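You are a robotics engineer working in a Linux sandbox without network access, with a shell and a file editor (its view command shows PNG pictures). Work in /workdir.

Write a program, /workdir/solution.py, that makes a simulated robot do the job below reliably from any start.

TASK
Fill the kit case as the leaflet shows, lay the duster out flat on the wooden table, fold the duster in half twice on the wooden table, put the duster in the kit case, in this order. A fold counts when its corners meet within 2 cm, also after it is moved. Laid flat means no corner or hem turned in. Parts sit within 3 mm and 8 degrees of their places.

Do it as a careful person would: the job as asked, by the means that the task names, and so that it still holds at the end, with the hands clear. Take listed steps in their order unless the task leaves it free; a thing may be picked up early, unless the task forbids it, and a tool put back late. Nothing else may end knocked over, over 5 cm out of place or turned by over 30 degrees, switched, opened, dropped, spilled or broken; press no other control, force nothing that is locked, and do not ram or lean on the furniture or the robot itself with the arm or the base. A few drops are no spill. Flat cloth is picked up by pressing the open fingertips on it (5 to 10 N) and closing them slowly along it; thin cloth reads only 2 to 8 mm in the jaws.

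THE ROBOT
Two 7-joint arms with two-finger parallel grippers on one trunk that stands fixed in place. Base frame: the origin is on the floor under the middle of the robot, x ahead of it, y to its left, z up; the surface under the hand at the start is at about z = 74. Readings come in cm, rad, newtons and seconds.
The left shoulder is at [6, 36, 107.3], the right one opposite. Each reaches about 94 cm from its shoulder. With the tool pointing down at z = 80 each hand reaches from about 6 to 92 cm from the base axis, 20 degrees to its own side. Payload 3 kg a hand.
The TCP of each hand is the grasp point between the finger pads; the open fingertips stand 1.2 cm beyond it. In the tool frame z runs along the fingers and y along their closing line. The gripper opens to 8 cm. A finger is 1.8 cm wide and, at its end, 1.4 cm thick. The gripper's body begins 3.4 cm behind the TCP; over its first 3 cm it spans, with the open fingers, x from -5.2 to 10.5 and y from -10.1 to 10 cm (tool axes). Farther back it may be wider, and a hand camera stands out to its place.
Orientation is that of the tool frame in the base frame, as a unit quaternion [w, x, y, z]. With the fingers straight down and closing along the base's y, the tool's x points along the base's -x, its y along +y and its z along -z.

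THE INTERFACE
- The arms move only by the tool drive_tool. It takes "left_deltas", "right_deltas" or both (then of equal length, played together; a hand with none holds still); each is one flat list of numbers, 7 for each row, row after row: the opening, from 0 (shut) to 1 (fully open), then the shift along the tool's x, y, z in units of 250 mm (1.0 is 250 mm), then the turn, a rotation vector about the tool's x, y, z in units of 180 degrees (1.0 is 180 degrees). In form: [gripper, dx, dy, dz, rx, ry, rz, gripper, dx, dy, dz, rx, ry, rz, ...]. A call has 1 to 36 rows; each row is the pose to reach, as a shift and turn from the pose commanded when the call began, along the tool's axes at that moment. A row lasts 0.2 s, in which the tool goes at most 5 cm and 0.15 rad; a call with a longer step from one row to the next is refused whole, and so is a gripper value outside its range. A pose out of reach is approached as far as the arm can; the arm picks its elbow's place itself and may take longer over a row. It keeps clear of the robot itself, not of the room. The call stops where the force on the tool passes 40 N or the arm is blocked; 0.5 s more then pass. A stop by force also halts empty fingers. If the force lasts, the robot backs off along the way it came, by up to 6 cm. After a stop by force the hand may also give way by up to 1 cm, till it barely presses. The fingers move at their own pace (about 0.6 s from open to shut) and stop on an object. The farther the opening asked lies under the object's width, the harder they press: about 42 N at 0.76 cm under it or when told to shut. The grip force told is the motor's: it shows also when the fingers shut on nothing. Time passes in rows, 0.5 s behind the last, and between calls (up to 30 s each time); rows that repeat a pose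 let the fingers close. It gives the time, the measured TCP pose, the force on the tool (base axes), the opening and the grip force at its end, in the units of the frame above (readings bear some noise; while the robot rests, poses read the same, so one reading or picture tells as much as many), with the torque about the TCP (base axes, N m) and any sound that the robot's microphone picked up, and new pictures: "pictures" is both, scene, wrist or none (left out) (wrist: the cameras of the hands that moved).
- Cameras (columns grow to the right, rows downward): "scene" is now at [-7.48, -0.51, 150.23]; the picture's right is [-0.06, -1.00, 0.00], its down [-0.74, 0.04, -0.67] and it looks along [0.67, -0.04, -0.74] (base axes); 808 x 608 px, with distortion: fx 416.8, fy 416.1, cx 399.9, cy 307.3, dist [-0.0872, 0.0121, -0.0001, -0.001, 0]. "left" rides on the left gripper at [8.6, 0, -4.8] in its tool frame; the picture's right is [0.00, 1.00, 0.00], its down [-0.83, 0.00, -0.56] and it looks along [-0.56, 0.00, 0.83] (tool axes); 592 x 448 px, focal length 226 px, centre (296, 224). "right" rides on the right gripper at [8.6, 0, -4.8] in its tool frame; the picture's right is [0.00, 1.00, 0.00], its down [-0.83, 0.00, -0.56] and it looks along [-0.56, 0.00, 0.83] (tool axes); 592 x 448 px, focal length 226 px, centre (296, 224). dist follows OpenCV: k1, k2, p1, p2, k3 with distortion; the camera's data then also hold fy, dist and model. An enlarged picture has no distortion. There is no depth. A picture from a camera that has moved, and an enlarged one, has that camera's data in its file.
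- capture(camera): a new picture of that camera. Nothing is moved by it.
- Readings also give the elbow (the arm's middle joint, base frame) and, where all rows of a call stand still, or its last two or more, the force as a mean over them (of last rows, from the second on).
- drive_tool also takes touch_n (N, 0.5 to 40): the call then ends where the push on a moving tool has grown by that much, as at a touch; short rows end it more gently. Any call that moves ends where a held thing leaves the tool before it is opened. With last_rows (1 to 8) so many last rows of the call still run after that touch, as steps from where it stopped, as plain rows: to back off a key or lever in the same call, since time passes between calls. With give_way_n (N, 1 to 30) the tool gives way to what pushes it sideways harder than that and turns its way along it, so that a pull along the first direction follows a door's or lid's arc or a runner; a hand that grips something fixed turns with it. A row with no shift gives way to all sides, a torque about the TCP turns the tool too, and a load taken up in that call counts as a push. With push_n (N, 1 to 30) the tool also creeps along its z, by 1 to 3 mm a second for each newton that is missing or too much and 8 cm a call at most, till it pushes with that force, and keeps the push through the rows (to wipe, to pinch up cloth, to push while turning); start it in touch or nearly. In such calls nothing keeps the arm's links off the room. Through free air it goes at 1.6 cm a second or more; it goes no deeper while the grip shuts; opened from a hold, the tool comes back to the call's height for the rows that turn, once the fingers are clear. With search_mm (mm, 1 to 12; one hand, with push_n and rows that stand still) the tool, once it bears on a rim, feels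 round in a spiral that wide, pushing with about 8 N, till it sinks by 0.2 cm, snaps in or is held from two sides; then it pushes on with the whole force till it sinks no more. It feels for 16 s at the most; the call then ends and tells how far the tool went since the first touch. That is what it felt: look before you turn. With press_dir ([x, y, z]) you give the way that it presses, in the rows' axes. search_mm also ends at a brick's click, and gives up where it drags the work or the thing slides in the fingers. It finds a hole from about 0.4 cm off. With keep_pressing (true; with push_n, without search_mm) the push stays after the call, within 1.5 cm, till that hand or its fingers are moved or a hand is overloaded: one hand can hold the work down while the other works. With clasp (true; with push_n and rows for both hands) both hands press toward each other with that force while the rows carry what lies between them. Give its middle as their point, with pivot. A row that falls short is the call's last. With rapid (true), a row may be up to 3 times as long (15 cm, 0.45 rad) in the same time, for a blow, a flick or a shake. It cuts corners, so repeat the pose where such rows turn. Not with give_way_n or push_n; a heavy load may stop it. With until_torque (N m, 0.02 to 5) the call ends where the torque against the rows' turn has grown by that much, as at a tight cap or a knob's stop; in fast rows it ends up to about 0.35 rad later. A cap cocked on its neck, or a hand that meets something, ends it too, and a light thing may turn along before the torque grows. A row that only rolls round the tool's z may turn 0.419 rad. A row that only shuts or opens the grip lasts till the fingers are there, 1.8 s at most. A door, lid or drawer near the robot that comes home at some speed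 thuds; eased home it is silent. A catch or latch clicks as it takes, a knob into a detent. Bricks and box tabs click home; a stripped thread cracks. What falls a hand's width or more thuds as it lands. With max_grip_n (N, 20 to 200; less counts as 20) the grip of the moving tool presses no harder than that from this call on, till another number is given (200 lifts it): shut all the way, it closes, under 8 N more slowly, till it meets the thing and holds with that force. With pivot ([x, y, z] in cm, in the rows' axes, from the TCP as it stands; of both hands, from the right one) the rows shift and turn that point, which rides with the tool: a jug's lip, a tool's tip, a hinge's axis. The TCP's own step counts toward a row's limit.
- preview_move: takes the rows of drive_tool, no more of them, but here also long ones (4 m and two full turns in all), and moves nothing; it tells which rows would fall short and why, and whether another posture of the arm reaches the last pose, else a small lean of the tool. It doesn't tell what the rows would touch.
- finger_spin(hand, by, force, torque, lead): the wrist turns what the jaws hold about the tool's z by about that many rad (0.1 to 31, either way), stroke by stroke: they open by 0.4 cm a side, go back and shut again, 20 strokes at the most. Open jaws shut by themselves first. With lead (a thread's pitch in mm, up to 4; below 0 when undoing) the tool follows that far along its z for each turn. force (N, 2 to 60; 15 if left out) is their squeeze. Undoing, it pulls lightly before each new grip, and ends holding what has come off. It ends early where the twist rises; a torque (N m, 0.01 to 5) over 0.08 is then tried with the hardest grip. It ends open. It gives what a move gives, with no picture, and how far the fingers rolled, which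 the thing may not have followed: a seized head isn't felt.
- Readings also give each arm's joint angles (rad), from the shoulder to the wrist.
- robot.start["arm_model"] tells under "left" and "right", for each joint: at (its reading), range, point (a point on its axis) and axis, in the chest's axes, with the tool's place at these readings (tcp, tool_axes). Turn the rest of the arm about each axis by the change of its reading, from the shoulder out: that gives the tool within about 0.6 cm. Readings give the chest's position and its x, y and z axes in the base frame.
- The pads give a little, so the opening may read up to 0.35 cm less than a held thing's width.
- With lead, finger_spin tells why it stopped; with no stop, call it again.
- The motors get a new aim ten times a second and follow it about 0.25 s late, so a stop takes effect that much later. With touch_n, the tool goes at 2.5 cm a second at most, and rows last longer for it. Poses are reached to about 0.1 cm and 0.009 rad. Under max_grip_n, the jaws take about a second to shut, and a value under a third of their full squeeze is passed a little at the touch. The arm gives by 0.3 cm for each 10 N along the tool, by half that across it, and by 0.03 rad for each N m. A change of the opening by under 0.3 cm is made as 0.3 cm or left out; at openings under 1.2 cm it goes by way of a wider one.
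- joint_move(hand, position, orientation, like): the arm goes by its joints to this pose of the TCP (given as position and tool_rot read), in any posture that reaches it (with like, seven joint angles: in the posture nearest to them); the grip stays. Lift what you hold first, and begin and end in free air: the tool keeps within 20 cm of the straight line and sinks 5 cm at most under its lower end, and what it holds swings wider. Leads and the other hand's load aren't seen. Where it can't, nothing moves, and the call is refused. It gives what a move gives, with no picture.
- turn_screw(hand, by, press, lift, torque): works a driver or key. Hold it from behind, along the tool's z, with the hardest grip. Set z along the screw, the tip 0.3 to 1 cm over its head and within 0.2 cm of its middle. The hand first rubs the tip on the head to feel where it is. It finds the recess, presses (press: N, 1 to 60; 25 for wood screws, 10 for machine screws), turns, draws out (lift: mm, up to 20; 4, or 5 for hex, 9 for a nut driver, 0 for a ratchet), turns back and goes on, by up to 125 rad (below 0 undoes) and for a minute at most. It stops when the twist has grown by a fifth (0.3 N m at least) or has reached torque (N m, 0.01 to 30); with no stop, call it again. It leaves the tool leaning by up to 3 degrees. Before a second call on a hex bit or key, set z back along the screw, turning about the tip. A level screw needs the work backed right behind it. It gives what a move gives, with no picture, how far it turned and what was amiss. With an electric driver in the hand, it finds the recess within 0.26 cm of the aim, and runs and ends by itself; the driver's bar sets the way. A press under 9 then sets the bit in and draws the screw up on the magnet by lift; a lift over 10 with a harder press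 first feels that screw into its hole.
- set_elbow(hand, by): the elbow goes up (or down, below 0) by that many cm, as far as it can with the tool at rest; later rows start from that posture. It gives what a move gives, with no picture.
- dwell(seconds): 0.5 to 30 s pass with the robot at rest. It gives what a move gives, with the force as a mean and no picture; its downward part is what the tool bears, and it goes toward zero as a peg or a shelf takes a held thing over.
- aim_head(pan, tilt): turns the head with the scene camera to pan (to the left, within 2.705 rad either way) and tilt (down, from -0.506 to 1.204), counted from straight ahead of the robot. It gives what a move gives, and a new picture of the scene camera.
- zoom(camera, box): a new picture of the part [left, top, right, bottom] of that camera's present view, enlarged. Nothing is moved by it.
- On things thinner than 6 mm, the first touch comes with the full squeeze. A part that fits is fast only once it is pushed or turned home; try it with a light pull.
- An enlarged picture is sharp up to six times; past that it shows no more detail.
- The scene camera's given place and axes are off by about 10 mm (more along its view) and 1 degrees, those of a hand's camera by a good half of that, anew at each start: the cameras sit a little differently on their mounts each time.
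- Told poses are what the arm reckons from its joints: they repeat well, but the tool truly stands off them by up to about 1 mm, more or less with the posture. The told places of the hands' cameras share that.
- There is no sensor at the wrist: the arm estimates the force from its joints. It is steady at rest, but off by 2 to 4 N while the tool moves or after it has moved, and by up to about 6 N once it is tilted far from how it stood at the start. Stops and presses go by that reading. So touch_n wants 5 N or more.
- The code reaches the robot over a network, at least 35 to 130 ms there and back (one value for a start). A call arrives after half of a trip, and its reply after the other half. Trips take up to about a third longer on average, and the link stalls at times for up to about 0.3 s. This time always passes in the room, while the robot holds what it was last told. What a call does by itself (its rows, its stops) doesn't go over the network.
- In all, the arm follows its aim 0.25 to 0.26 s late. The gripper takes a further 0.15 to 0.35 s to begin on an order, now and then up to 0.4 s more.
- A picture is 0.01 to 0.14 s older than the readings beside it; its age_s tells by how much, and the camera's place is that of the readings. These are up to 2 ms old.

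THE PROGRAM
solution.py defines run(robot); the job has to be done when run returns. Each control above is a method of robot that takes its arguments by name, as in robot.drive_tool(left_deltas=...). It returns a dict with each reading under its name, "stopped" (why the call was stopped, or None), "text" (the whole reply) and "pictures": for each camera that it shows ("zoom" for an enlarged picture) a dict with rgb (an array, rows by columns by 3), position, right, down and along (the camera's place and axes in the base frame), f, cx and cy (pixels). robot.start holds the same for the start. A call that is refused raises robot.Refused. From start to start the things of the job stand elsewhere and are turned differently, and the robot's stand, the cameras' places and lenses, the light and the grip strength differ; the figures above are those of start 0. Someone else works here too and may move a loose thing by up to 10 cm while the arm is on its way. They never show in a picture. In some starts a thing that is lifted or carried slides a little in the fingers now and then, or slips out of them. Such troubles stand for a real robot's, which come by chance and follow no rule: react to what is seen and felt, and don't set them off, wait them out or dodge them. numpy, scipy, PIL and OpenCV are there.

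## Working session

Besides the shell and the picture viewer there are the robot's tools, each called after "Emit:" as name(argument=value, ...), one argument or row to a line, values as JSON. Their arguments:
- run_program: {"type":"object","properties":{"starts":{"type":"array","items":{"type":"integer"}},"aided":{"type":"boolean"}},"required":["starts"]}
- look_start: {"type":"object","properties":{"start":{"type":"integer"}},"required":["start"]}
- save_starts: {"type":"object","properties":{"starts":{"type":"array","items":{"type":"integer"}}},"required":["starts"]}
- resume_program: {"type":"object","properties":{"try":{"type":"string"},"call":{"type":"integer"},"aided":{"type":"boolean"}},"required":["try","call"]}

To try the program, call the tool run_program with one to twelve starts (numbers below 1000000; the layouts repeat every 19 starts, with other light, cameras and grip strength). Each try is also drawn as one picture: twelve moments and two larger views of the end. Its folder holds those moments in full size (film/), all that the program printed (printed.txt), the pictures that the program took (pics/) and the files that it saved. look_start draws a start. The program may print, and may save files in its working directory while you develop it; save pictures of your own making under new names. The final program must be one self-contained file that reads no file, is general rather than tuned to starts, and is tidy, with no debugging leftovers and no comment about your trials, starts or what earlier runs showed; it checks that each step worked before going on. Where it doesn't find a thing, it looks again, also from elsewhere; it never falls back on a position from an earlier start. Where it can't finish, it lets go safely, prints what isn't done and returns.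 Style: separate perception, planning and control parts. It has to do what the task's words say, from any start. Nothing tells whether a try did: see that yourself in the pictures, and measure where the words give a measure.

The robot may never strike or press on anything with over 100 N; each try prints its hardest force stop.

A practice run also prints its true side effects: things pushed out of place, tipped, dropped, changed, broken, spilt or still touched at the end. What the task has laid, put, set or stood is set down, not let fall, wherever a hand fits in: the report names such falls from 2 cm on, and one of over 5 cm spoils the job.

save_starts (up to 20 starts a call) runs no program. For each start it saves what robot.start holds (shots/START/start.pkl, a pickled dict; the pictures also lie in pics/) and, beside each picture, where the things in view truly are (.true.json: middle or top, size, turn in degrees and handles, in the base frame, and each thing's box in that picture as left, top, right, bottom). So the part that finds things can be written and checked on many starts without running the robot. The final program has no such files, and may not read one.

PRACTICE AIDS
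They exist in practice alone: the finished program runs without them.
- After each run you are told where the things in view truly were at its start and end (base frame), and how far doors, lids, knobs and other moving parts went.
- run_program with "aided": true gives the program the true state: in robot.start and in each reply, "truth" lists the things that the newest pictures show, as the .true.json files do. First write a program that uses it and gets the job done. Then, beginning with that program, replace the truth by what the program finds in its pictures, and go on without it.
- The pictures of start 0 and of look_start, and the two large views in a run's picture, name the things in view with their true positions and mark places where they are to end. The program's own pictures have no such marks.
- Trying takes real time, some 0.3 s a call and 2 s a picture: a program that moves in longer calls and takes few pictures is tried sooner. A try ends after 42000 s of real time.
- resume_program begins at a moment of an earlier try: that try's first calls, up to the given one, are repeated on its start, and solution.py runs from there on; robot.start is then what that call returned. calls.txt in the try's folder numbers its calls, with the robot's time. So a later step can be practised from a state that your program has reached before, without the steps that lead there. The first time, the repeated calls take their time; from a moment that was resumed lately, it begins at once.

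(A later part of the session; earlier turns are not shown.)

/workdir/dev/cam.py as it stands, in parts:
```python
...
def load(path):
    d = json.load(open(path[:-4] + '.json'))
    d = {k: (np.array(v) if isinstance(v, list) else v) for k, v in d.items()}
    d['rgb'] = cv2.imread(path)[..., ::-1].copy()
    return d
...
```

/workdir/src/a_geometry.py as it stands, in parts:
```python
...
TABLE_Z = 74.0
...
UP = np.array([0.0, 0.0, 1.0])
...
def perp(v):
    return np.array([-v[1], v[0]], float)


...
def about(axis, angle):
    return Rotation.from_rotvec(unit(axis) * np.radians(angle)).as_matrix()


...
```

View /workdir/v/a.png

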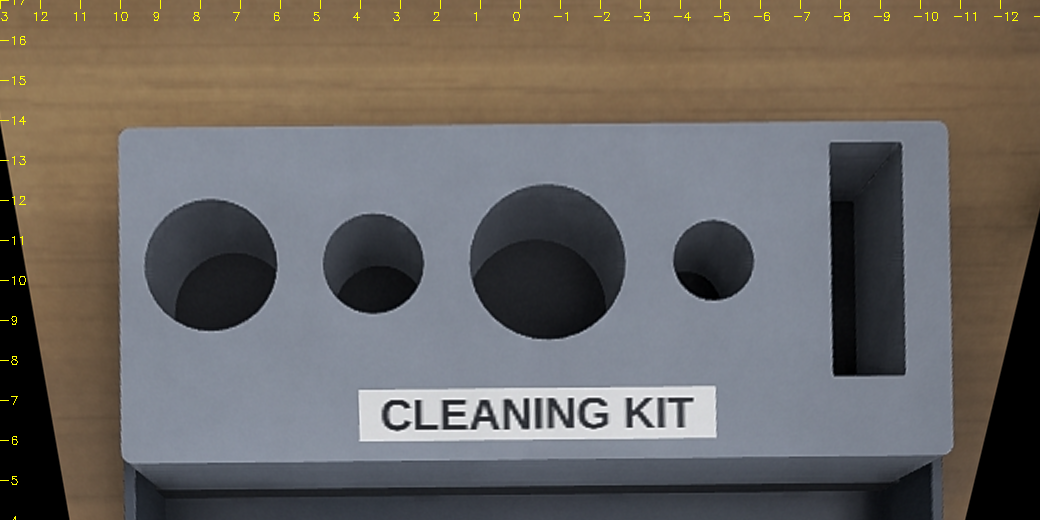

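```bash
cd /workdir; cat > src/b_pictures.py <<'EOF'


# =====================================================================================
# Perception
# =====================================================================================

class Picture:
    """A picture free of distortion, with the place and axes of its camera."""

    def __init__(self, rgb, position, axes, f, centre):
        self.rgb, self.position, self.axes, self.f, self.centre = rgb, position, axes, f, centre

    @staticmethod
    def read(data):
        axes = Rotation.from_matrix([data["right"], data["down"], data["along"]]).as_matrix()
        return Picture(np.ascontiguousarray(data["rgb"], np.float32),
                       np.array(data["position"], float), axes, data["f"],
                       np.array([data["cx"], data["cy"]]))

    def remounted(self, mount):
        """The same picture from a camera shifted (cm) and turned (rad) along its own axes."""
        return Picture(self.rgb, self.position + mount[:3] @ self.axes,
                       Rotation.from_rotvec(mount[3:6]).as_matrix() @ self.axes,
                       self.f, self.centre)

    def tinted(self, gains):
        return Picture(self.rgb * np.float32(gains), self.position, self.axes, self.f, self.centre)

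    @property
    def size(self):
        return np.array(self.rgb.shape[1::-1])

    def project(self, points):
        seen = (np.asarray(points, float) - self.position) @ self.axes.T
        return self.f * seen[..., :2] / np.maximum(seen[..., 2:], 1e-2) + self.centre

    def rays(self, pixels):
        flat = (np.asarray(pixels, float) - self.centre) / self.f
        return np.concatenate([flat, np.ones_like(flat[..., :1])], -1) @ self.axes

    def on_level(self, pixels, z):
        rays = self.rays(pixels)
        return self.position + rays * (z - self.position[2]) / np.minimum(rays[..., 2:], -1e-6)

    def shows(self, pixels, margin=1.0):
        return np.all((pixels > margin) & (pixels < self.size - margin), axis=-1)

    def sample(self, pixels, image=None):
        where = np.float32(pixels - 0.5)
        return cv2.remap(self.rgb if image is None else image, where[..., 0], where[..., 1],
                         cv2.INTER_LINEAR)

    def box_round(self, points, margin=6):
        pixels = self.project(points)
        low = np.clip(pixels.min(0) - margin, 0, self.size - 16)
        high = np.clip(pixels.max(0) + margin, low + 16, self.size)
        return [int(v) for v in (*low, *high)]


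class Plan:
    """A level plane as seen from straight above: rows run along x, columns along y."""

    def __init__(self, picture, low, high, z, cell):
        self.low, self.cell = np.array(low, float), cell
        x, y = np.meshgrid(np.arange(low[0], high[0], cell), np.arange(low[1], high[1], cell),
                           indexing="ij")
        self.places = np.stack([x, y], -1)
        pixels = picture.project(np.stack([x, y, np.full_like(x, z)], -1))
        self.seen = picture.shows(pixels)
        self.rgb = picture.sample(pixels)


def trace_edges(picture, image, points, normals, reach, signed=True):
    """Finds a model's edges in `image`, within `reach` cm along their normals.

    With `signed`, only steps that rise along the normal count. Returns for each point the
    pixel of the edge, the direction across it, the pixels per cm and the step's strength.
    """
    start = picture.project(points)
    along = (picture.project(points + normals * 0.01) - start) / 0.01
    scale = np.linalg.norm(along, axis=1)
    offsets = np.linspace(-reach, reach, 41)
    pixels = start[:, None] + along[:, None] * offsets[None, :, None]
    profile = picture.sample(pixels, image).reshape(len(points), len(offsets), -1)
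    blur = np.clip(0.7 / (np.median(scale) * (offsets[1] - offsets[0])), 0.7, 6)
    slope = ndimage.gaussian_filter1d(profile, blur, axis=1, order=1, mode="nearest") * blur
    slope = np.maximum(slope[..., 0], 0) if signed else np.linalg.norm(slope, axis=2)
    best = np.argmax(slope * (1 - 0.4 * (offsets / reach) ** 2), axis=1).clip(1, len(offsets) - 2)
    before, peak, after = (slope[np.arange(len(points)), best + k] for k in (-1, 0, 1))
    between = np.clip(0.5 * (after - before) / np.maximum(2 * peak - before - after, 1e-6), -1, 1)
    found = offsets[best] + between * (offsets[1] - offsets[0])
    strength = peak * picture.shows(pixels).all(1) * (np.abs(found) < 0.9 * reach)
    return start + along * found[:, None], along / scale[:, None], scale, strength


def brightness(rgb):
    return rgb.mean(-1)


def blueness(rgb):
    return (rgb[..., 2] - rgb[..., 0]) / (rgb[..., 2] + rgb[..., 0] + 20)


def largest_patch(mask, weight=None):
    labels, count = ndimage.label(mask)
    if count == 0:
        return mask
    sizes = ndimage.sum(mask if weight is None else weight, labels, np.arange(1, count + 1))
    return labels == 1 + np.argmax(sizes)
EOF
cat > dev/t_layout.py <<'EOF'
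import pickle, glob
exec(open('src/a_geometry.py').read() + open('src/b_pictures.py').read())
np.set_printoptions(precision=3, suppress=True, linewidth=200)
# layout: holes (x, y, r) x4, slot (x, y, hx, hy), label (x, y, hx, hy)
lay0 = np.array([10.7, 8.1, 1.65, 10.7, 4.05, 1.27, 10.7, -.3, 1.95, 10.7, -4.45, 1.0, 10.7, -8.3, 2.95, .92, 6.9, 0, .65, 4.45])
def model(l):
    P, N = [], []
    a = np.linspace(0, 2 * np.pi, 32, endpoint=False); d = np.c_[np.cos(a), np.sin(a)]
    for k in range(4):
        P.append(l[3 * k:3 * k + 2] + l[3 * k + 2] * d); N.append(d)
    for (x, y, hx, hy), s in ((l[12:16], 1), (l[16:20], -1)):
        t = np.linspace(-.8, .8, 10)
        for sg in (-1, 1):
            P.append(np.c_[np.full(10, x + sg * hx), y + t * hy]); N.append(np.tile([sg * s, 0], (10, 1)))
            P.append(np.c_[x + t * hx, np.full(10, y + sg * hy)]); N.append(np.tile([0, sg * s], (10, 1)))
    P, N = np.vstack(P), np.vstack(N)
    return np.c_[P, np.zeros(len(P))], np.c_[N, np.zeros(len(P))]
def template(cell):
    X, Y = np.meshgrid(np.arange(6, 14.2, cell), np.arange(-10.2, 10.2, cell), indexing='ij'); T = np.full(X.shape, .5, np.float32)
    for k in range(4): T[np.hypot(X - lay0[3 * k], Y - lay0[3 * k + 1]) < lay0[3 * k + 2]] = .15
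    for (x, y, hx, hy), v in ((lay0[12:16], .15), (lay0[16:20], .7)): T[(abs(X - x) < hx) & (abs(Y - y) < hy)] = v
    return T
sets = []
for f in sorted(glob.glob('runs/007*/data.pkl')):
    D = pickle.load(open(f, 'rb')); c = np.array([D['txy'][0] - 15, D['txy'][1] - 27.5, 78])
    for h, names in (('r', ['r0', 'r1', 'r2', 'r3']), ('l', ['l0', 'l1', 'l2'])):
        obs = []
        for n in names:
            pic = Picture.read(D[n + '_z'])
            pl = Plan(pic, c[:2] + [3, -13.2], c[:2] + [17.2, 13.2], 78, .1)
            m = cv2.matchTemplate(brightness(pl.rgb), template(.1), cv2.TM_CCOEFF_NORMED)
            sh = np.array(np.unravel_index(m.argmax(), m.shape)) * .1 - 3
            P, N = model(lay0); P = P + c + np.r_[sh, 0]; mt = np.zeros(6); g = brightness(pic.rgb)
            for reach in (.5, .3, .2):
                px, nn, sc, st = trace_edges(pic.remounted(mt), g, P, N, reach)
                ok = st > .2 * np.median(st)
                mt = optimize.least_squares(lambda q: np.r_[(((pic.remounted(q).project(P) - px) * nn).sum(1) / sc)[ok] / .02, q / [3, 3, 3, .1, .1, .1]], mt, loss='soft_l1').x
            obs.append((pic, px, nn, sc, ok))
        sets.append((f, h, c, obs))
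def res(l, mt, c, obs, dz=0):
    P = model(l)[0] + c + [0, 0, dz]; out = []
    for pic, px, nn, sc, ok in obs:
        p = pic.remounted(mt)
        if len(mt) > 6: p.f = p.f * (1 + mt[6])
        out.append((((p.project(P) - px) * nn).sum(1) / sc)[ok])
    return np.concatenate(out)
l = lay0.copy(); M = [np.zeros(6) for s in sets]
def allres(q):
    return np.concatenate([res(q[:20], q[21 + 6 * i:27 + 6 * i], s[2], s[3], q[20]) for i, s in enumerate(sets)]) / .02
from scipy.sparse import lil_matrix
ns = [len(res(l, M[0], s[2], s[3])) for s in sets]; S = lil_matrix((sum(ns), 21 + 6 * len(sets))); S[:, :21] = 1; o = 0
for i, n in enumerate(ns): S[o:o + n, 21 + 6 * i:27 + 6 * i] = 1; o += n
q = optimize.least_squares(allres, np.r_[l, 0, np.zeros(6 * len(sets))], loss='soft_l1', jac_sparsity=S, x_scale='jac', max_nfev=60).x
l = q[:20]; print(l, 'dz', q[20])
for i, s in enumerate(sets):
    mt = q[21 + 6 * i:27 + 6 * i]; r = res(l, mt, s[2], s[3], q[20])
    z = optimize.least_squares(lambda v: res(l, v[:7], s[2] + [v[7], v[8], 0], s[3], q[20]) / .02, np.r_[mt, 0, 0, 0], loss='soft_l1').x
    z2 = optimize.least_squares(lambda v: res(l, v[:6], s[2] + [v[6], v[7], 0], s[3], q[20]) / .02, np.r_[mt, 0, 0], loss='soft_l1')
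    print(s[0][9:16], s[1], mt[:3], np.degrees(mt[3:]), 'mad %.3f' % np.median(abs(r)), '| f %.4f' % z[6], '| dxy', z2.x[6:], 'mad %.3f' % np.median(abs(z2.fun * .02)))
EOF
time python3 dev/t_layout.py
```

```text
[11.23   8.232  1.657 11.229  4.14   1.256 11.227 -0.251  1.955 11.227 -4.443  1.005 11.226 -8.337  2.957  0.908  7.383  0.049  0.659  4.502] dz 3.31927601671477
start0/ r [ 0.629  1.852 -2.989] [ 0.456  0.398 -0.318] mad 0.034 | f 0.0005 | dxy [-0.102 -0.066] mad 0.009
start0/ l [ 0.275  2.08  -3.291] [-0.066  0.086 -0.098] mad 0.008 | f -0.0013 | dxy [-0.052  0.023] mad 0.005
start1/ r [-0.615  1.297 -4.231] [-0.33  -0.006 -0.183] mad 0.021 | f 0.0009 | dxy [0.024 0.055] mad 0.007
start1/ l [ 0.054  2.242 -3.266] [-0.504 -0.136  0.184] mad 0.012 | f 0.0072 | dxy [ 0.023 -0.081] mad 0.008
start15 r [ 0.495  1.542 -1.782] [-0.536 -0.072 -0.579] mad 0.006 | f 0.0002 | dxy [-0.008  0.006] mad 0.004
start15 l [-0.525  2.527 -2.755] [-0.375 -0.147 -0.264] mad 0.009 | f -0.0013 | dxy [-0.018  0.029] mad 0.009
start16 r [ 0.356  1.351 -2.872] [-0.6    0.118 -0.814] mad 0.038 | f 0.0016 | dxy [0.115 0.01 ] mad 0.016
start16 l [ 0.006  1.639 -2.47 ] [-1.334  0.295 -0.486] mad 0.020 | f 0.0126 | dxy [ 0.074 -0.111] mad 0.016
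start17 r [ 0.598  1.475 -4.083] [-0.235 -0.568 -0.764] mad 0.012 | f 0.0065 | dxy [0.016 0.02 ] mad 0.015
start17 l [-0.267  1.498 -2.063] [-0.246 -0.519  0.655] mad 0.011 | f 0.0014 | dxy [-0.038 -0.019] mad 0.010
start2/ r [ 0.06   1.525 -3.285] [ 0.461  0.488 -0.07 ] mad 0.013 | f -0.0037 | dxy [0.008 0.001] mad 0.012
start2/ l [-0.501  2.46  -2.507] [-0.458 -0.081 -0.59 ] mad 0.015 | f -0.0072 | dxy [0.1   0.018] mad 0.013
start3/ r [-0.289  1.082 -3.992] [-0.056 -0.026  0.402] mad 0.031 | f 0.0060 | dxy [-0.056 -0.082] mad 0.010
start3/ l [ 0.045  2.657 -2.101] [0.52 0.06 0.25] mad 0.010 | f 0.0018 | dxy [-0.094 -0.046] mad 0.005
start5/ r [ 0.08   1.531 -3.53 ] [ 0.278  0.067 -0.062] mad 0.011 | f 0.0050 | dxy [-0.014 -0.002] mad 0.010
start5/ l [-0.433  1.624 -2.624] [ 0.277 -1.102 -0.136] mad 0.013 | f -0.0034 | dxy [0.065 0.123] mad 0.009
start7/ r [ 0.254  1.185 -2.333] [0.115 0.693 0.835] mad 0.016 | f 0.0030 | dxy [ 0.004 -0.041] mad 0.014
start7/ l [-0.055  2.466 -2.876] [ 0.222 -0.061 -0.266] mad 0.014 | f 0.0204 | dxy [ 0.023 -0.118] mad 0.018
start9/ r [ 0.59   1.213 -2.513] [ 0.042 -0.403  0.372] mad 0.012 | f 0.0023 | dxy [0.016 0.028] mad 0.008
start9/ l [-0.07   1.473 -3.257] [ 0.34  -0.241 -0.507] mad 0.016 | f 0.0043 | dxy [0.018 0.122] mad 0.009
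real	0m8.362s
user	0m11.832s
sys	0m0.180s
```

```bash
cd /workdir
cat > src/c_case.py <<'EOF'


# The kit case, measured from its middle: x runs from the tray to the rack of sockets.
RACK_Z = TABLE_Z + 4.0
CASE_HALF = np.array([15.0, 10.8])
RIM_Z = TABLE_Z + 2.6
TRAY_MIDDLE = np.array([-4.3, 0.0])
TRAY_HALF = np.array([10.2, 10.3])
TRAY_Z = TABLE_Z + 0.4
ROW_X = 11.23
HOLES = {"bottle": (8.2, 1.65), "tube": (4.1, 1.25), "tin": (-0.3, 1.95), "brush": (-4.5, 1.0)}
SLOT = (np.array([ROW_X, -8.4]), np.array([2.95, 0.9]))
LABEL = (np.array([7.38, 0.0]), np.array([0.66, 4.5]))
RACK_LOW, RACK_HIGH = np.array([6.3, -10.4]), np.array([14.5, 10.4])


class Case:
    def __init__(self, x, y, yaw):
        self.middle, self.yaw = np.array([x, y]), yaw

    def place(self, local, z=RACK_Z):
        local = np.asarray(local, float)[..., :2]
        flat = self.middle + local @ about(UP, self.yaw)[:2, :2].T
        return np.concatenate([flat, np.full_like(flat[..., :1], z)], -1)

    def local(self, points):
        return (np.asarray(points, float)[..., :2] - self.middle) @ about(UP, self.yaw)[:2, :2]

    def socket(self, name, z=RACK_Z):
        return self.place([ROW_X, HOLES[name][0]] if name in HOLES else SLOT[0], z)

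    def rack_corners(self):
        return self.place(list(itertools.product(*zip(RACK_LOW, RACK_HIGH))))

    def edges(self, names):
        """Points on the named sockets' and the label's edges; normals point to the bright side."""
        points, normals = [], []
        ring = np.array([heading(a) for a in range(0, 360, 10)])
        for name in names:
            if name in HOLES:
                points.append([ROW_X, HOLES[name][0]] + HOLES[name][1] * ring)
                normals.append(ring)
        for (middle, half), sign in [(LABEL, -1)] + [(SLOT, 1)] * ("cartridge" in names):
            for normal in (heading(a) for a in range(0, 360, 90)):
                spread = np.linspace(-0.8, 0.8, 10)[:, None] * perp(normal)
                points.append(middle + (normal + spread) * half)
                normals.append(np.tile(sign * normal, (10, 1)))
        return self.place(np.vstack(points)), Case(0, 0, self.yaw).place(np.vstack(normals), 0)


ALL_SOCKETS = (*HOLES, "cartridge")


def match_rack(picture, low, high, cell, yaws):
    """The case whose rack best matches the picture between `low` and `high`, and the match."""
    plan = Plan(picture, low, high, RACK_Z, cell)
    grey = brightness(plan.rgb)
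    best = (-1.0, None)
    for yaw in yaws:
        frame = Case(0, 0, yaw)
        corners = frame.rack_corners()[:, :2]
        origin = corners.min(0)
        spans = (np.arange(a, b, cell) for a, b in zip(origin, corners.max(0)))
        local = frame.local(np.stack(np.meshgrid(*spans, indexing="ij"), -1))
        model = np.full(local.shape[:2], 0.5, np.float32)
        for y, radius in HOLES.values():
            model[np.linalg.norm(local - [ROW_X, y], axis=-1) < radius] = 0.15
        for (middle, half), shade in ((SLOT, 0.15), (LABEL, 0.7)):
            model[np.all(np.abs(local - middle) < half, axis=-1)] = shade
        inside = np.all((local > RACK_LOW) & (local < RACK_HIGH), axis=-1).astype(np.float32)
        scores = cv2.matchTemplate(grey, model, cv2.TM_CCOEFF_NORMED, mask=inside)
        scores[~np.isfinite(scores) | (scores > 1)] = 0
        if scores.max() > best[0]:
            shift = np.array(np.unravel_index(scores.argmax(), scores.shape)) * cell
            best = (float(scores.max()), Case(*(plan.low + shift - origin), yaw))
    return best[1], best[0]


def edge_misfit(picture, points, traced):
    """How far (cm) the model's points lie from the edges traced for them."""
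    pixels, across, scale, strength = traced
    misfit = ((picture.project(points) - pixels) * across).sum(1) / scale
    return misfit[strength > 0.25 * np.percentile(strength, 70)]


def trace_rack(picture, guess):
    """The edges of the empty rack in a picture whose camera is only roughly known."""
    corners = guess.rack_corners()[:, :2]
    case, score = match_rack(picture, corners.min(0) - 4, corners.max(0) + 4, 0.12, [guess.yaw])
    if score < 0.6:
        return None
    points, normals = case.edges(ALL_SOCKETS)
    grey, mount = brightness(picture.rgb), np.zeros(6)
    for reach in (0.6, 0.3, 0.2):
        traced = trace_edges(picture.remounted(mount), grey, points, normals, reach)
        mount = optimize.least_squares(
            lambda m: np.r_[edge_misfit(picture.remounted(m), points, traced) / 0.02,
                            m / [3, 3, 3, 0.1, 0.1, 0.1]], mount, loss="soft_l1").x
    return traced


def calibrate(views, guess, fixed=False):
    """The camera's mount and the case's place from (picture, traced edges) of several poses.

    With `fixed`, the case is known to stand at `guess`. Also returns the typical misfit in cm.
    """
    start = np.array([*guess.middle, guess.yaw])
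    leeway = np.r_[[0.5] * 3, [0.012] * 3, [0.01] * 3 if fixed else [5.0] * 3]

    def misfits(q):
        points = Case(*(start + q[6:])).edges(ALL_SOCKETS)[0]
        return np.concatenate([edge_misfit(picture.remounted(q[:6]), points, traced)
                               for picture, traced in views])

    q = optimize.least_squares(lambda q: np.r_[misfits(q) / 0.1, q / leeway], np.zeros(9),
                               loss="soft_l1", x_scale=leeway).x
    return q[:6], Case(*(start + q[6:])), float(np.median(np.abs(misfits(q))))


def refine_case(picture, case, names, reach=0.5):
    """The case shifted so that the named empty sockets fit the picture, or None if they don't."""
    grey = brightness(picture.rgb)
    for reach in (reach, 0.25, 0.15):
        points, normals = case.edges(names)
        traced = trace_edges(picture, grey, points, normals, reach)
        if np.count_nonzero(traced[3]) < 25:
            return None
        fit = optimize.least_squares(
            lambda s: edge_misfit(picture, points + np.r_[s, 0], traced) / 0.02, np.zeros(2),
            loss="cauchy")
        case = Case(*(case.middle + fit.x), case.yaw)
    return case if np.median(np.abs(fit.fun)) < 2.5 else None
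EOF
cat > dev/t_cal.py <<'EOF'
import pickle, glob, time
exec(''.join(open(f).read() for f in sorted(glob.glob('src/[abc]_*.py'))))
np.set_printoptions(precision=3, suppress=True, linewidth=200)
M = {}
for f in sorted(glob.glob('runs/007*/data.pkl')):
    D = pickle.load(open(f, 'rb')); c = np.array([D['txy'][0] - 15, D['txy'][1] - 27.5])
    t = time.time()
    g, sc = match_rack(Picture.read(D['first_right']), (35, -75), (100, 0), .25, range(-30, 31, 5))
    V = [(p, trace_rack(p, g)) for p in (Picture.read(D[n + '_z']) for n in ('r0', 'r1', 'r2', 'r3'))]
    mr, case, e = calibrate(V, g)
    V = [(p, trace_rack(p, g)) for p in (Picture.read(D[n + '_z']) for n in ('l0', 'l1', 'l2'))]
    ml, _, e2 = calibrate(V, case, True)
    print(f[9:16], 'first', g.middle - c, g.yaw, round(sc, 2), 'case', case.middle - c, round(case.yaw, 2), mr[:3], round(e, 3), ml[:3], round(e2, 3), round(time.time() - t, 1))
    M[f] = (mr, ml, case.middle)
pickle.dump(M, open('dev/mounts.pkl', 'wb'))
D = pickle.load(open('runs/007_start0/data.pkl', 'rb')); mr = M['runs/007_start0/data.pkl'][0]
# views flattened onto candidate wall planes
rows = []
for dy in (0, 2, 4, 6):
    r = []
    for n in ('first_right', 'p0', 'p1', 'p2'):
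        p = Picture.read(D[n]).remounted(mr)
        Z, X = np.meshgrid(np.arange(115, 60, -.25), np.arange(120, 20, -.25), indexing='ij')
        im = p.sample(p.project(np.stack([X, np.full_like(X, -62.5 - dy), Z], -1)))
        im = np.clip(im[..., ::-1] * 1.3, 0, 255).astype(np.uint8).copy()
        for z in range(70, 115, 10): cv2.putText(im, f'{z}-', (0, (115 - z) * 4 + 4), 0, .35, (0, 255, 255), 1)
        for x in range(30, 120, 10): cv2.putText(im, f'|{x}', ((120 - x) * 4 - 2, 215), 0, .35, (0, 255, 255), 1)
        r.append(im)
    rows.append(np.hstack(r))
cv2.imwrite('v/a.png', np.vstack(rows))
EOF
python3 dev/t_cal.py
```

```text
start0/ first [-1.05 -0.1 ] 0 0.91 case [-0.102 -0.042] 0.17 [0.567 0.379 0.087] 0.012 [ 0.15   0.326 -0.588] 0.01 0.5
start1/ first [0.45 0.9 ] 0 0.88 case [0.028 0.091] 0.19 [-0.595 -0.066 -1.243] 0.011 [-0.044  0.412 -0.583] 0.016 0.5
start15 first [ 0.2 -0.6] 0 0.9 case [-0.004  0.033] 0.18 [0.502 0.12  1.232] 0.005 [-0.6    0.641  0.001] 0.008 0.5
start16 first [ 0.7 -0.1] 0 0.9 case [ 0.12  -0.003] 0.55 [ 0.367 -0.023  0.045] 0.011 [-0.147 -0.166  0.127] 0.021 0.5
start17 first [ 0.2  -0.85] 0 0.89 case [ 0.029 -0.009] 0.72 [ 0.669  0.038 -1.085] 0.009 [-0.476 -0.339  0.707] 0.011 0.5
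start2/ first [-0.8  0.4] 0 0.87 case [0.02  0.049] 0.01 [ 0.085  0.158 -0.301] 0.015 [-0.453  0.568  0.189] 0.013 0.5
start3/ first [0.2 0.4] 0 0.9 case [-0.059 -0.075] 0.41 [-0.312 -0.362 -0.952] 0.015 [-0.2    0.839  0.604] 0.013 0.5
start5/ first [-0.3  0.4] 0 0.88 case [-0.012  0.022] 0.2 [ 0.122  0.141 -0.51 ] 0.011 [-0.504 -0.274  0.149] 0.015 0.5
start7/ first [0.45 0.4 ] 0 0.91 case [0.003 0.078] -0.6 [ 0.276 -0.14   0.647] 0.016 [ 0.071  0.67  -0.288] 0.016 0.5
start9/ first [ 0.2 -1.1] 0 0.89 case [0.006 0.15 ] -0.59 [ 0.698 -0.12   0.467] 0.008 [ 0.182 -0.477 -0.464] 0.015 0.5
```

View /workdir/v/a.png

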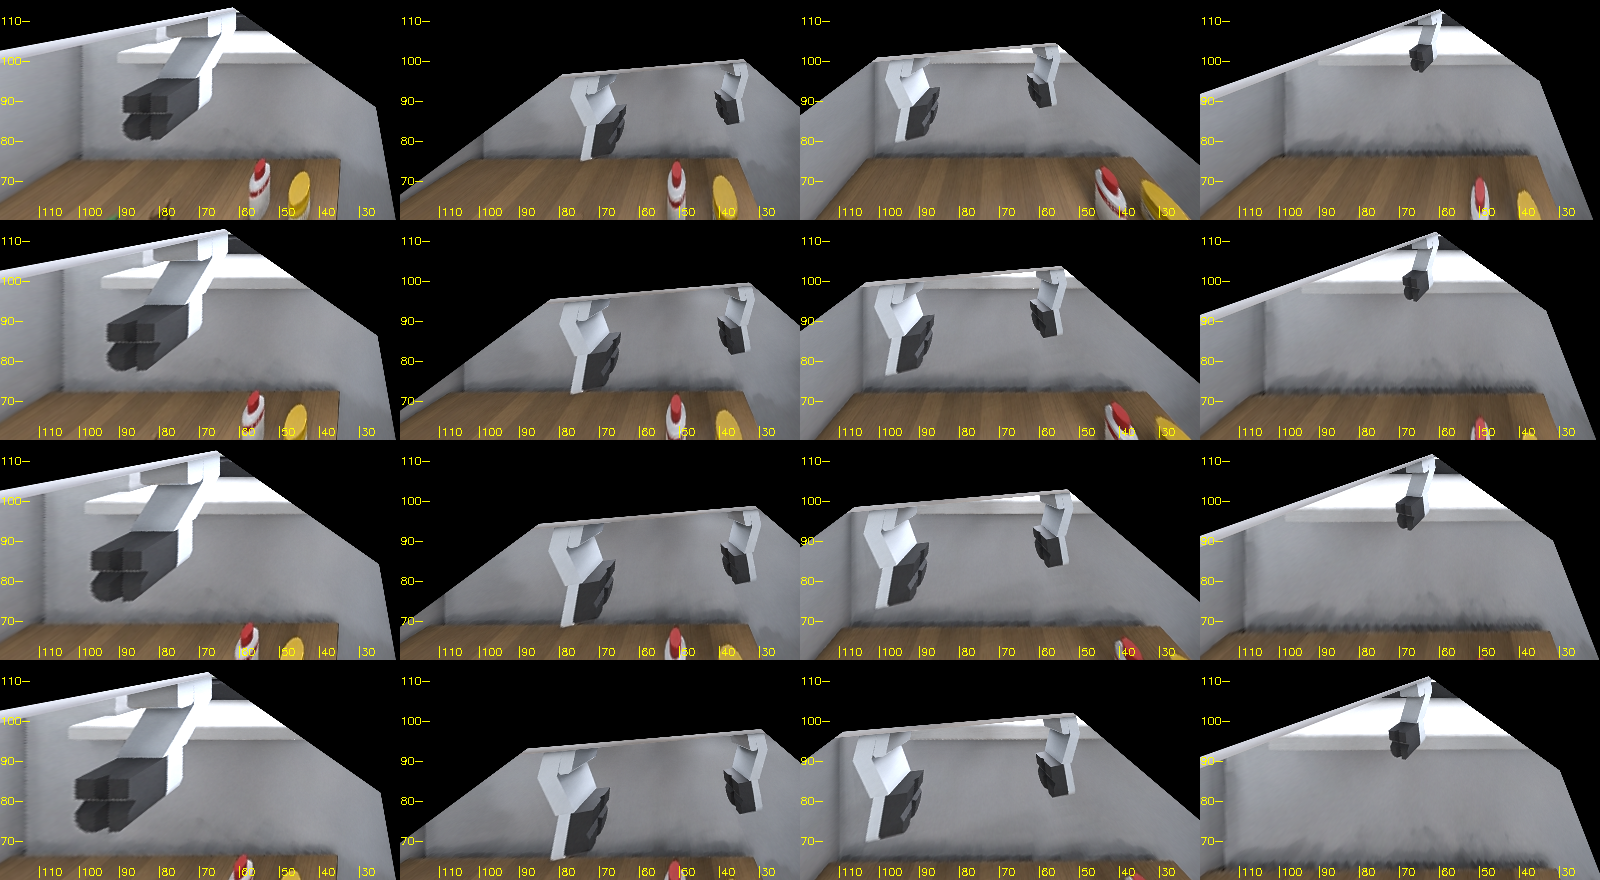

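```bash
cd /workdir && ls src dev runs && cat src/a_geometry.py src/b_pictures.py
```

```text
dev:
base.py
cam.py
crop.py
e1.py
e2.py
e3.py
e4.py
e5.py
e6.py
mont.py
mounts.pkl
t_cal.py
t_layout.py
tops.py
x_cloth.py

runs:
002_start0
003_start0
004_start0
004_start1
004_start3
004_start4
005_start0
005_start1
005_start13
005_start2
005_start3
005_start6
005_start7
005_start8
006_start3
007_start0
007_start1
007_start15
007_start16
007_start17
007_start2
007_start3
007_start5
007_start7
007_start9

src:
a_geometry.py
b_pictures.py
c_case.py
"""Fill the cleaning kit, lay the duster flat, fold it twice and put it in the case.

Lengths are in cm, angles in degrees, and places in the robot's base frame.
The file has four parts: geometry, perception, planning and control.
"""
import itertools

import cv2
import numpy as np
from scipy import ndimage, optimize
from scipy.spatial.transform import Rotation

# =====================================================================================
# Geometry
# =====================================================================================

TABLE_Z = 74.0
FINGERTIP = 1.2                      # the fingertips' reach beyond the TCP
HANDS = ("left", "right")
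SIDE = {"left": 1.0, "right": -1.0}
UP = np.array([0.0, 0.0, 1.0])


def unit(v):
    v = np.asarray(v, float)
    return v / max(np.linalg.norm(v), 1e-9)


def dist(a, b):
    return float(np.linalg.norm(np.asarray(a, float) - np.asarray(b, float)))


def at(point, z):
    """The point with the same x and y at height z."""
    return np.array([point[0], point[1], z], float)


def bearing(v):
    return float(np.degrees(np.arctan2(v[1], v[0])))


def heading(angle):
    return np.array([np.cos(np.radians(angle)), np.sin(np.radians(angle))])


def perp(v):
    return np.array([-v[1], v[0]], float)


def wrap(angle, period=360.0):
    return (angle + period / 2) % period - period / 2


def about(axis, angle):
    return Rotation.from_rotvec(unit(axis) * np.radians(angle)).as_matrix()


def tool_axes(yaw=0.0, pitch=0.0, roll=0.0):
    """Fingers down, the hand's camera looking toward the bearing `yaw`.

    A positive pitch swings the fingertips toward the camera's side, so that the camera
    rises and looks down more steeply; roll leans the hand along its closing line.
    """
    return (about(UP, yaw) @ about([0, 1, 0], pitch) @ about([1, 0, 0], roll)
            @ np.diag([-1.0, 1.0, -1.0]))


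def turn_between(a, b):
    return Rotation.from_matrix(a.T @ b).as_rotvec()


class Pose:
    """Place and axes of a tool."""

    def __init__(self, position, axes):
        self.position = np.array(position, float)
        self.axes = np.array(axes, float)

    @staticmethod
    def read(reply, hand):
        w, x, y, z = reply[hand + "_tool_rot"]
        return Pose(reply[hand + "_position"], Rotation.from_quat([x, y, z, w]).as_matrix())

    def shifted(self, shift):
        return Pose(self.position + shift, self.axes)

    def raised_to(self, z):
        return Pose(at(self.position, z), self.axes)

    def toward(self, other, share):
        turn = Rotation.from_rotvec(turn_between(self.axes, other.axes) * share)
        return Pose(self.position + (other.position - self.position) * share,
                    self.axes @ turn.as_matrix())


# =====================================================================================
# Perception
# =====================================================================================

class Picture:
    """A picture free of distortion, with the place and axes of its camera."""

    def __init__(self, rgb, position, axes, f, centre):
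        self.rgb, self.position, self.axes, self.f, self.centre = rgb, position, axes, f, centre

    @staticmethod
    def read(data):
        axes = Rotation.from_matrix([data["right"], data["down"], data["along"]]).as_matrix()
        return Picture(np.ascontiguousarray(data["rgb"], np.float32),
                       np.array(data["position"], float), axes, data["f"],
                       np.array([data["cx"], data["cy"]]))

    def remounted(self, mount):
        """The same picture from a camera shifted (cm) and turned (rad) along its own axes."""
        return Picture(self.rgb, self.position + mount[:3] @ self.axes,
                       Rotation.from_rotvec(mount[3:6]).as_matrix() @ self.axes,
                       self.f, self.centre)

    def tinted(self, gains):
        return Picture(self.rgb * np.float32(gains), self.position, self.axes, self.f, self.centre)

    @property
    def size(self):
        return np.array(self.rgb.shape[1::-1])

    def project(self, points):
        seen = (np.asarray(points, float) - self.position) @ self.axes.T
        return self.f * seen[..., :2] / np.maximum(seen[..., 2:], 1e-2) + self.centre

    def rays(self, pixels):
        flat = (np.asarray(pixels, float) - self.centre) / self.f
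        return np.concatenate([flat, np.ones_like(flat[..., :1])], -1) @ self.axes

    def on_level(self, pixels, z):
        rays = self.rays(pixels)
        return self.position + rays * (z - self.position[2]) / np.minimum(rays[..., 2:], -1e-6)

    def shows(self, pixels, margin=1.0):
        return np.all((pixels > margin) & (pixels < self.size - margin), axis=-1)

    def sample(self, pixels, image=None):
        where = np.float32(pixels - 0.5)
        return cv2.remap(self.rgb if image is None else image, where[..., 0], where[..., 1],
                         cv2.INTER_LINEAR)

    def box_round(self, points, margin=6):
        pixels = self.project(points)
        low = np.clip(pixels.min(0) - margin, 0, self.size - 16)
        high = np.clip(pixels.max(0) + margin, low + 16, self.size)
        return [int(v) for v in (*low, *high)]


class Plan:
    """A level plane as seen from straight above: rows run along x, columns along y."""

    def __init__(self, picture, low, high, z, cell):
        self.low, self.cell = np.array(low, float), cell
        x, y = np.meshgrid(np.arange(low[0], high[0], cell), np.arange(low[1], high[1], cell),
                           indexing="ij")
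        self.places = np.stack([x, y], -1)
        pixels = picture.project(np.stack([x, y, np.full_like(x, z)], -1))
        self.seen = picture.shows(pixels)
        self.rgb = picture.sample(pixels)


def trace_edges(picture, image, points, normals, reach, signed=True):
    """Finds a model's edges in `image`, within `reach` cm along their normals.

    With `signed`, only steps that rise along the normal count. Returns for each point the
    pixel of the edge, the direction across it, the pixels per cm and the step's strength.
    """
    start = picture.project(points)
    along = (picture.project(points + normals * 0.01) - start) / 0.01
    scale = np.linalg.norm(along, axis=1)
    offsets = np.linspace(-reach, reach, 41)
    pixels = start[:, None] + along[:, None] * offsets[None, :, None]
    profile = picture.sample(pixels, image).reshape(len(points), len(offsets), -1)
    blur = np.clip(0.7 / (np.median(scale) * (offsets[1] - offsets[0])), 0.7, 6)
    slope = ndimage.gaussian_filter1d(profile, blur, axis=1, order=1, mode="nearest") * blur
    slope = np.maximum(slope[..., 0], 0) if signed else np.linalg.norm(slope, axis=2)
    best = np.argmax(slope * (1 - 0.4 * (offsets / reach) ** 2), axis=1).clip(1, len(offsets) - 2)
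    before, peak, after = (slope[np.arange(len(points)), best + k] for k in (-1, 0, 1))
    between = np.clip(0.5 * (after - before) / np.maximum(2 * peak - before - after, 1e-6), -1, 1)
    found = offsets[best] + between * (offsets[1] - offsets[0])
    strength = peak * picture.shows(pixels).all(1) * (np.abs(found) < 0.9 * reach)
    return start + along * found[:, None], along / scale[:, None], scale, strength


def brightness(rgb):
    return rgb.mean(-1)


def blueness(rgb):
    return (rgb[..., 2] - rgb[..., 0]) / (rgb[..., 2] + rgb[..., 0] + 20)


def largest_patch(mask, weight=None):
    labels, count = ndimage.label(mask)
    if count == 0:
        return mask
    sizes = ndimage.sum(mask if weight is None else weight, labels, np.arange(1, count + 1))
    return labels == 1 + np.argmax(sizes)
```

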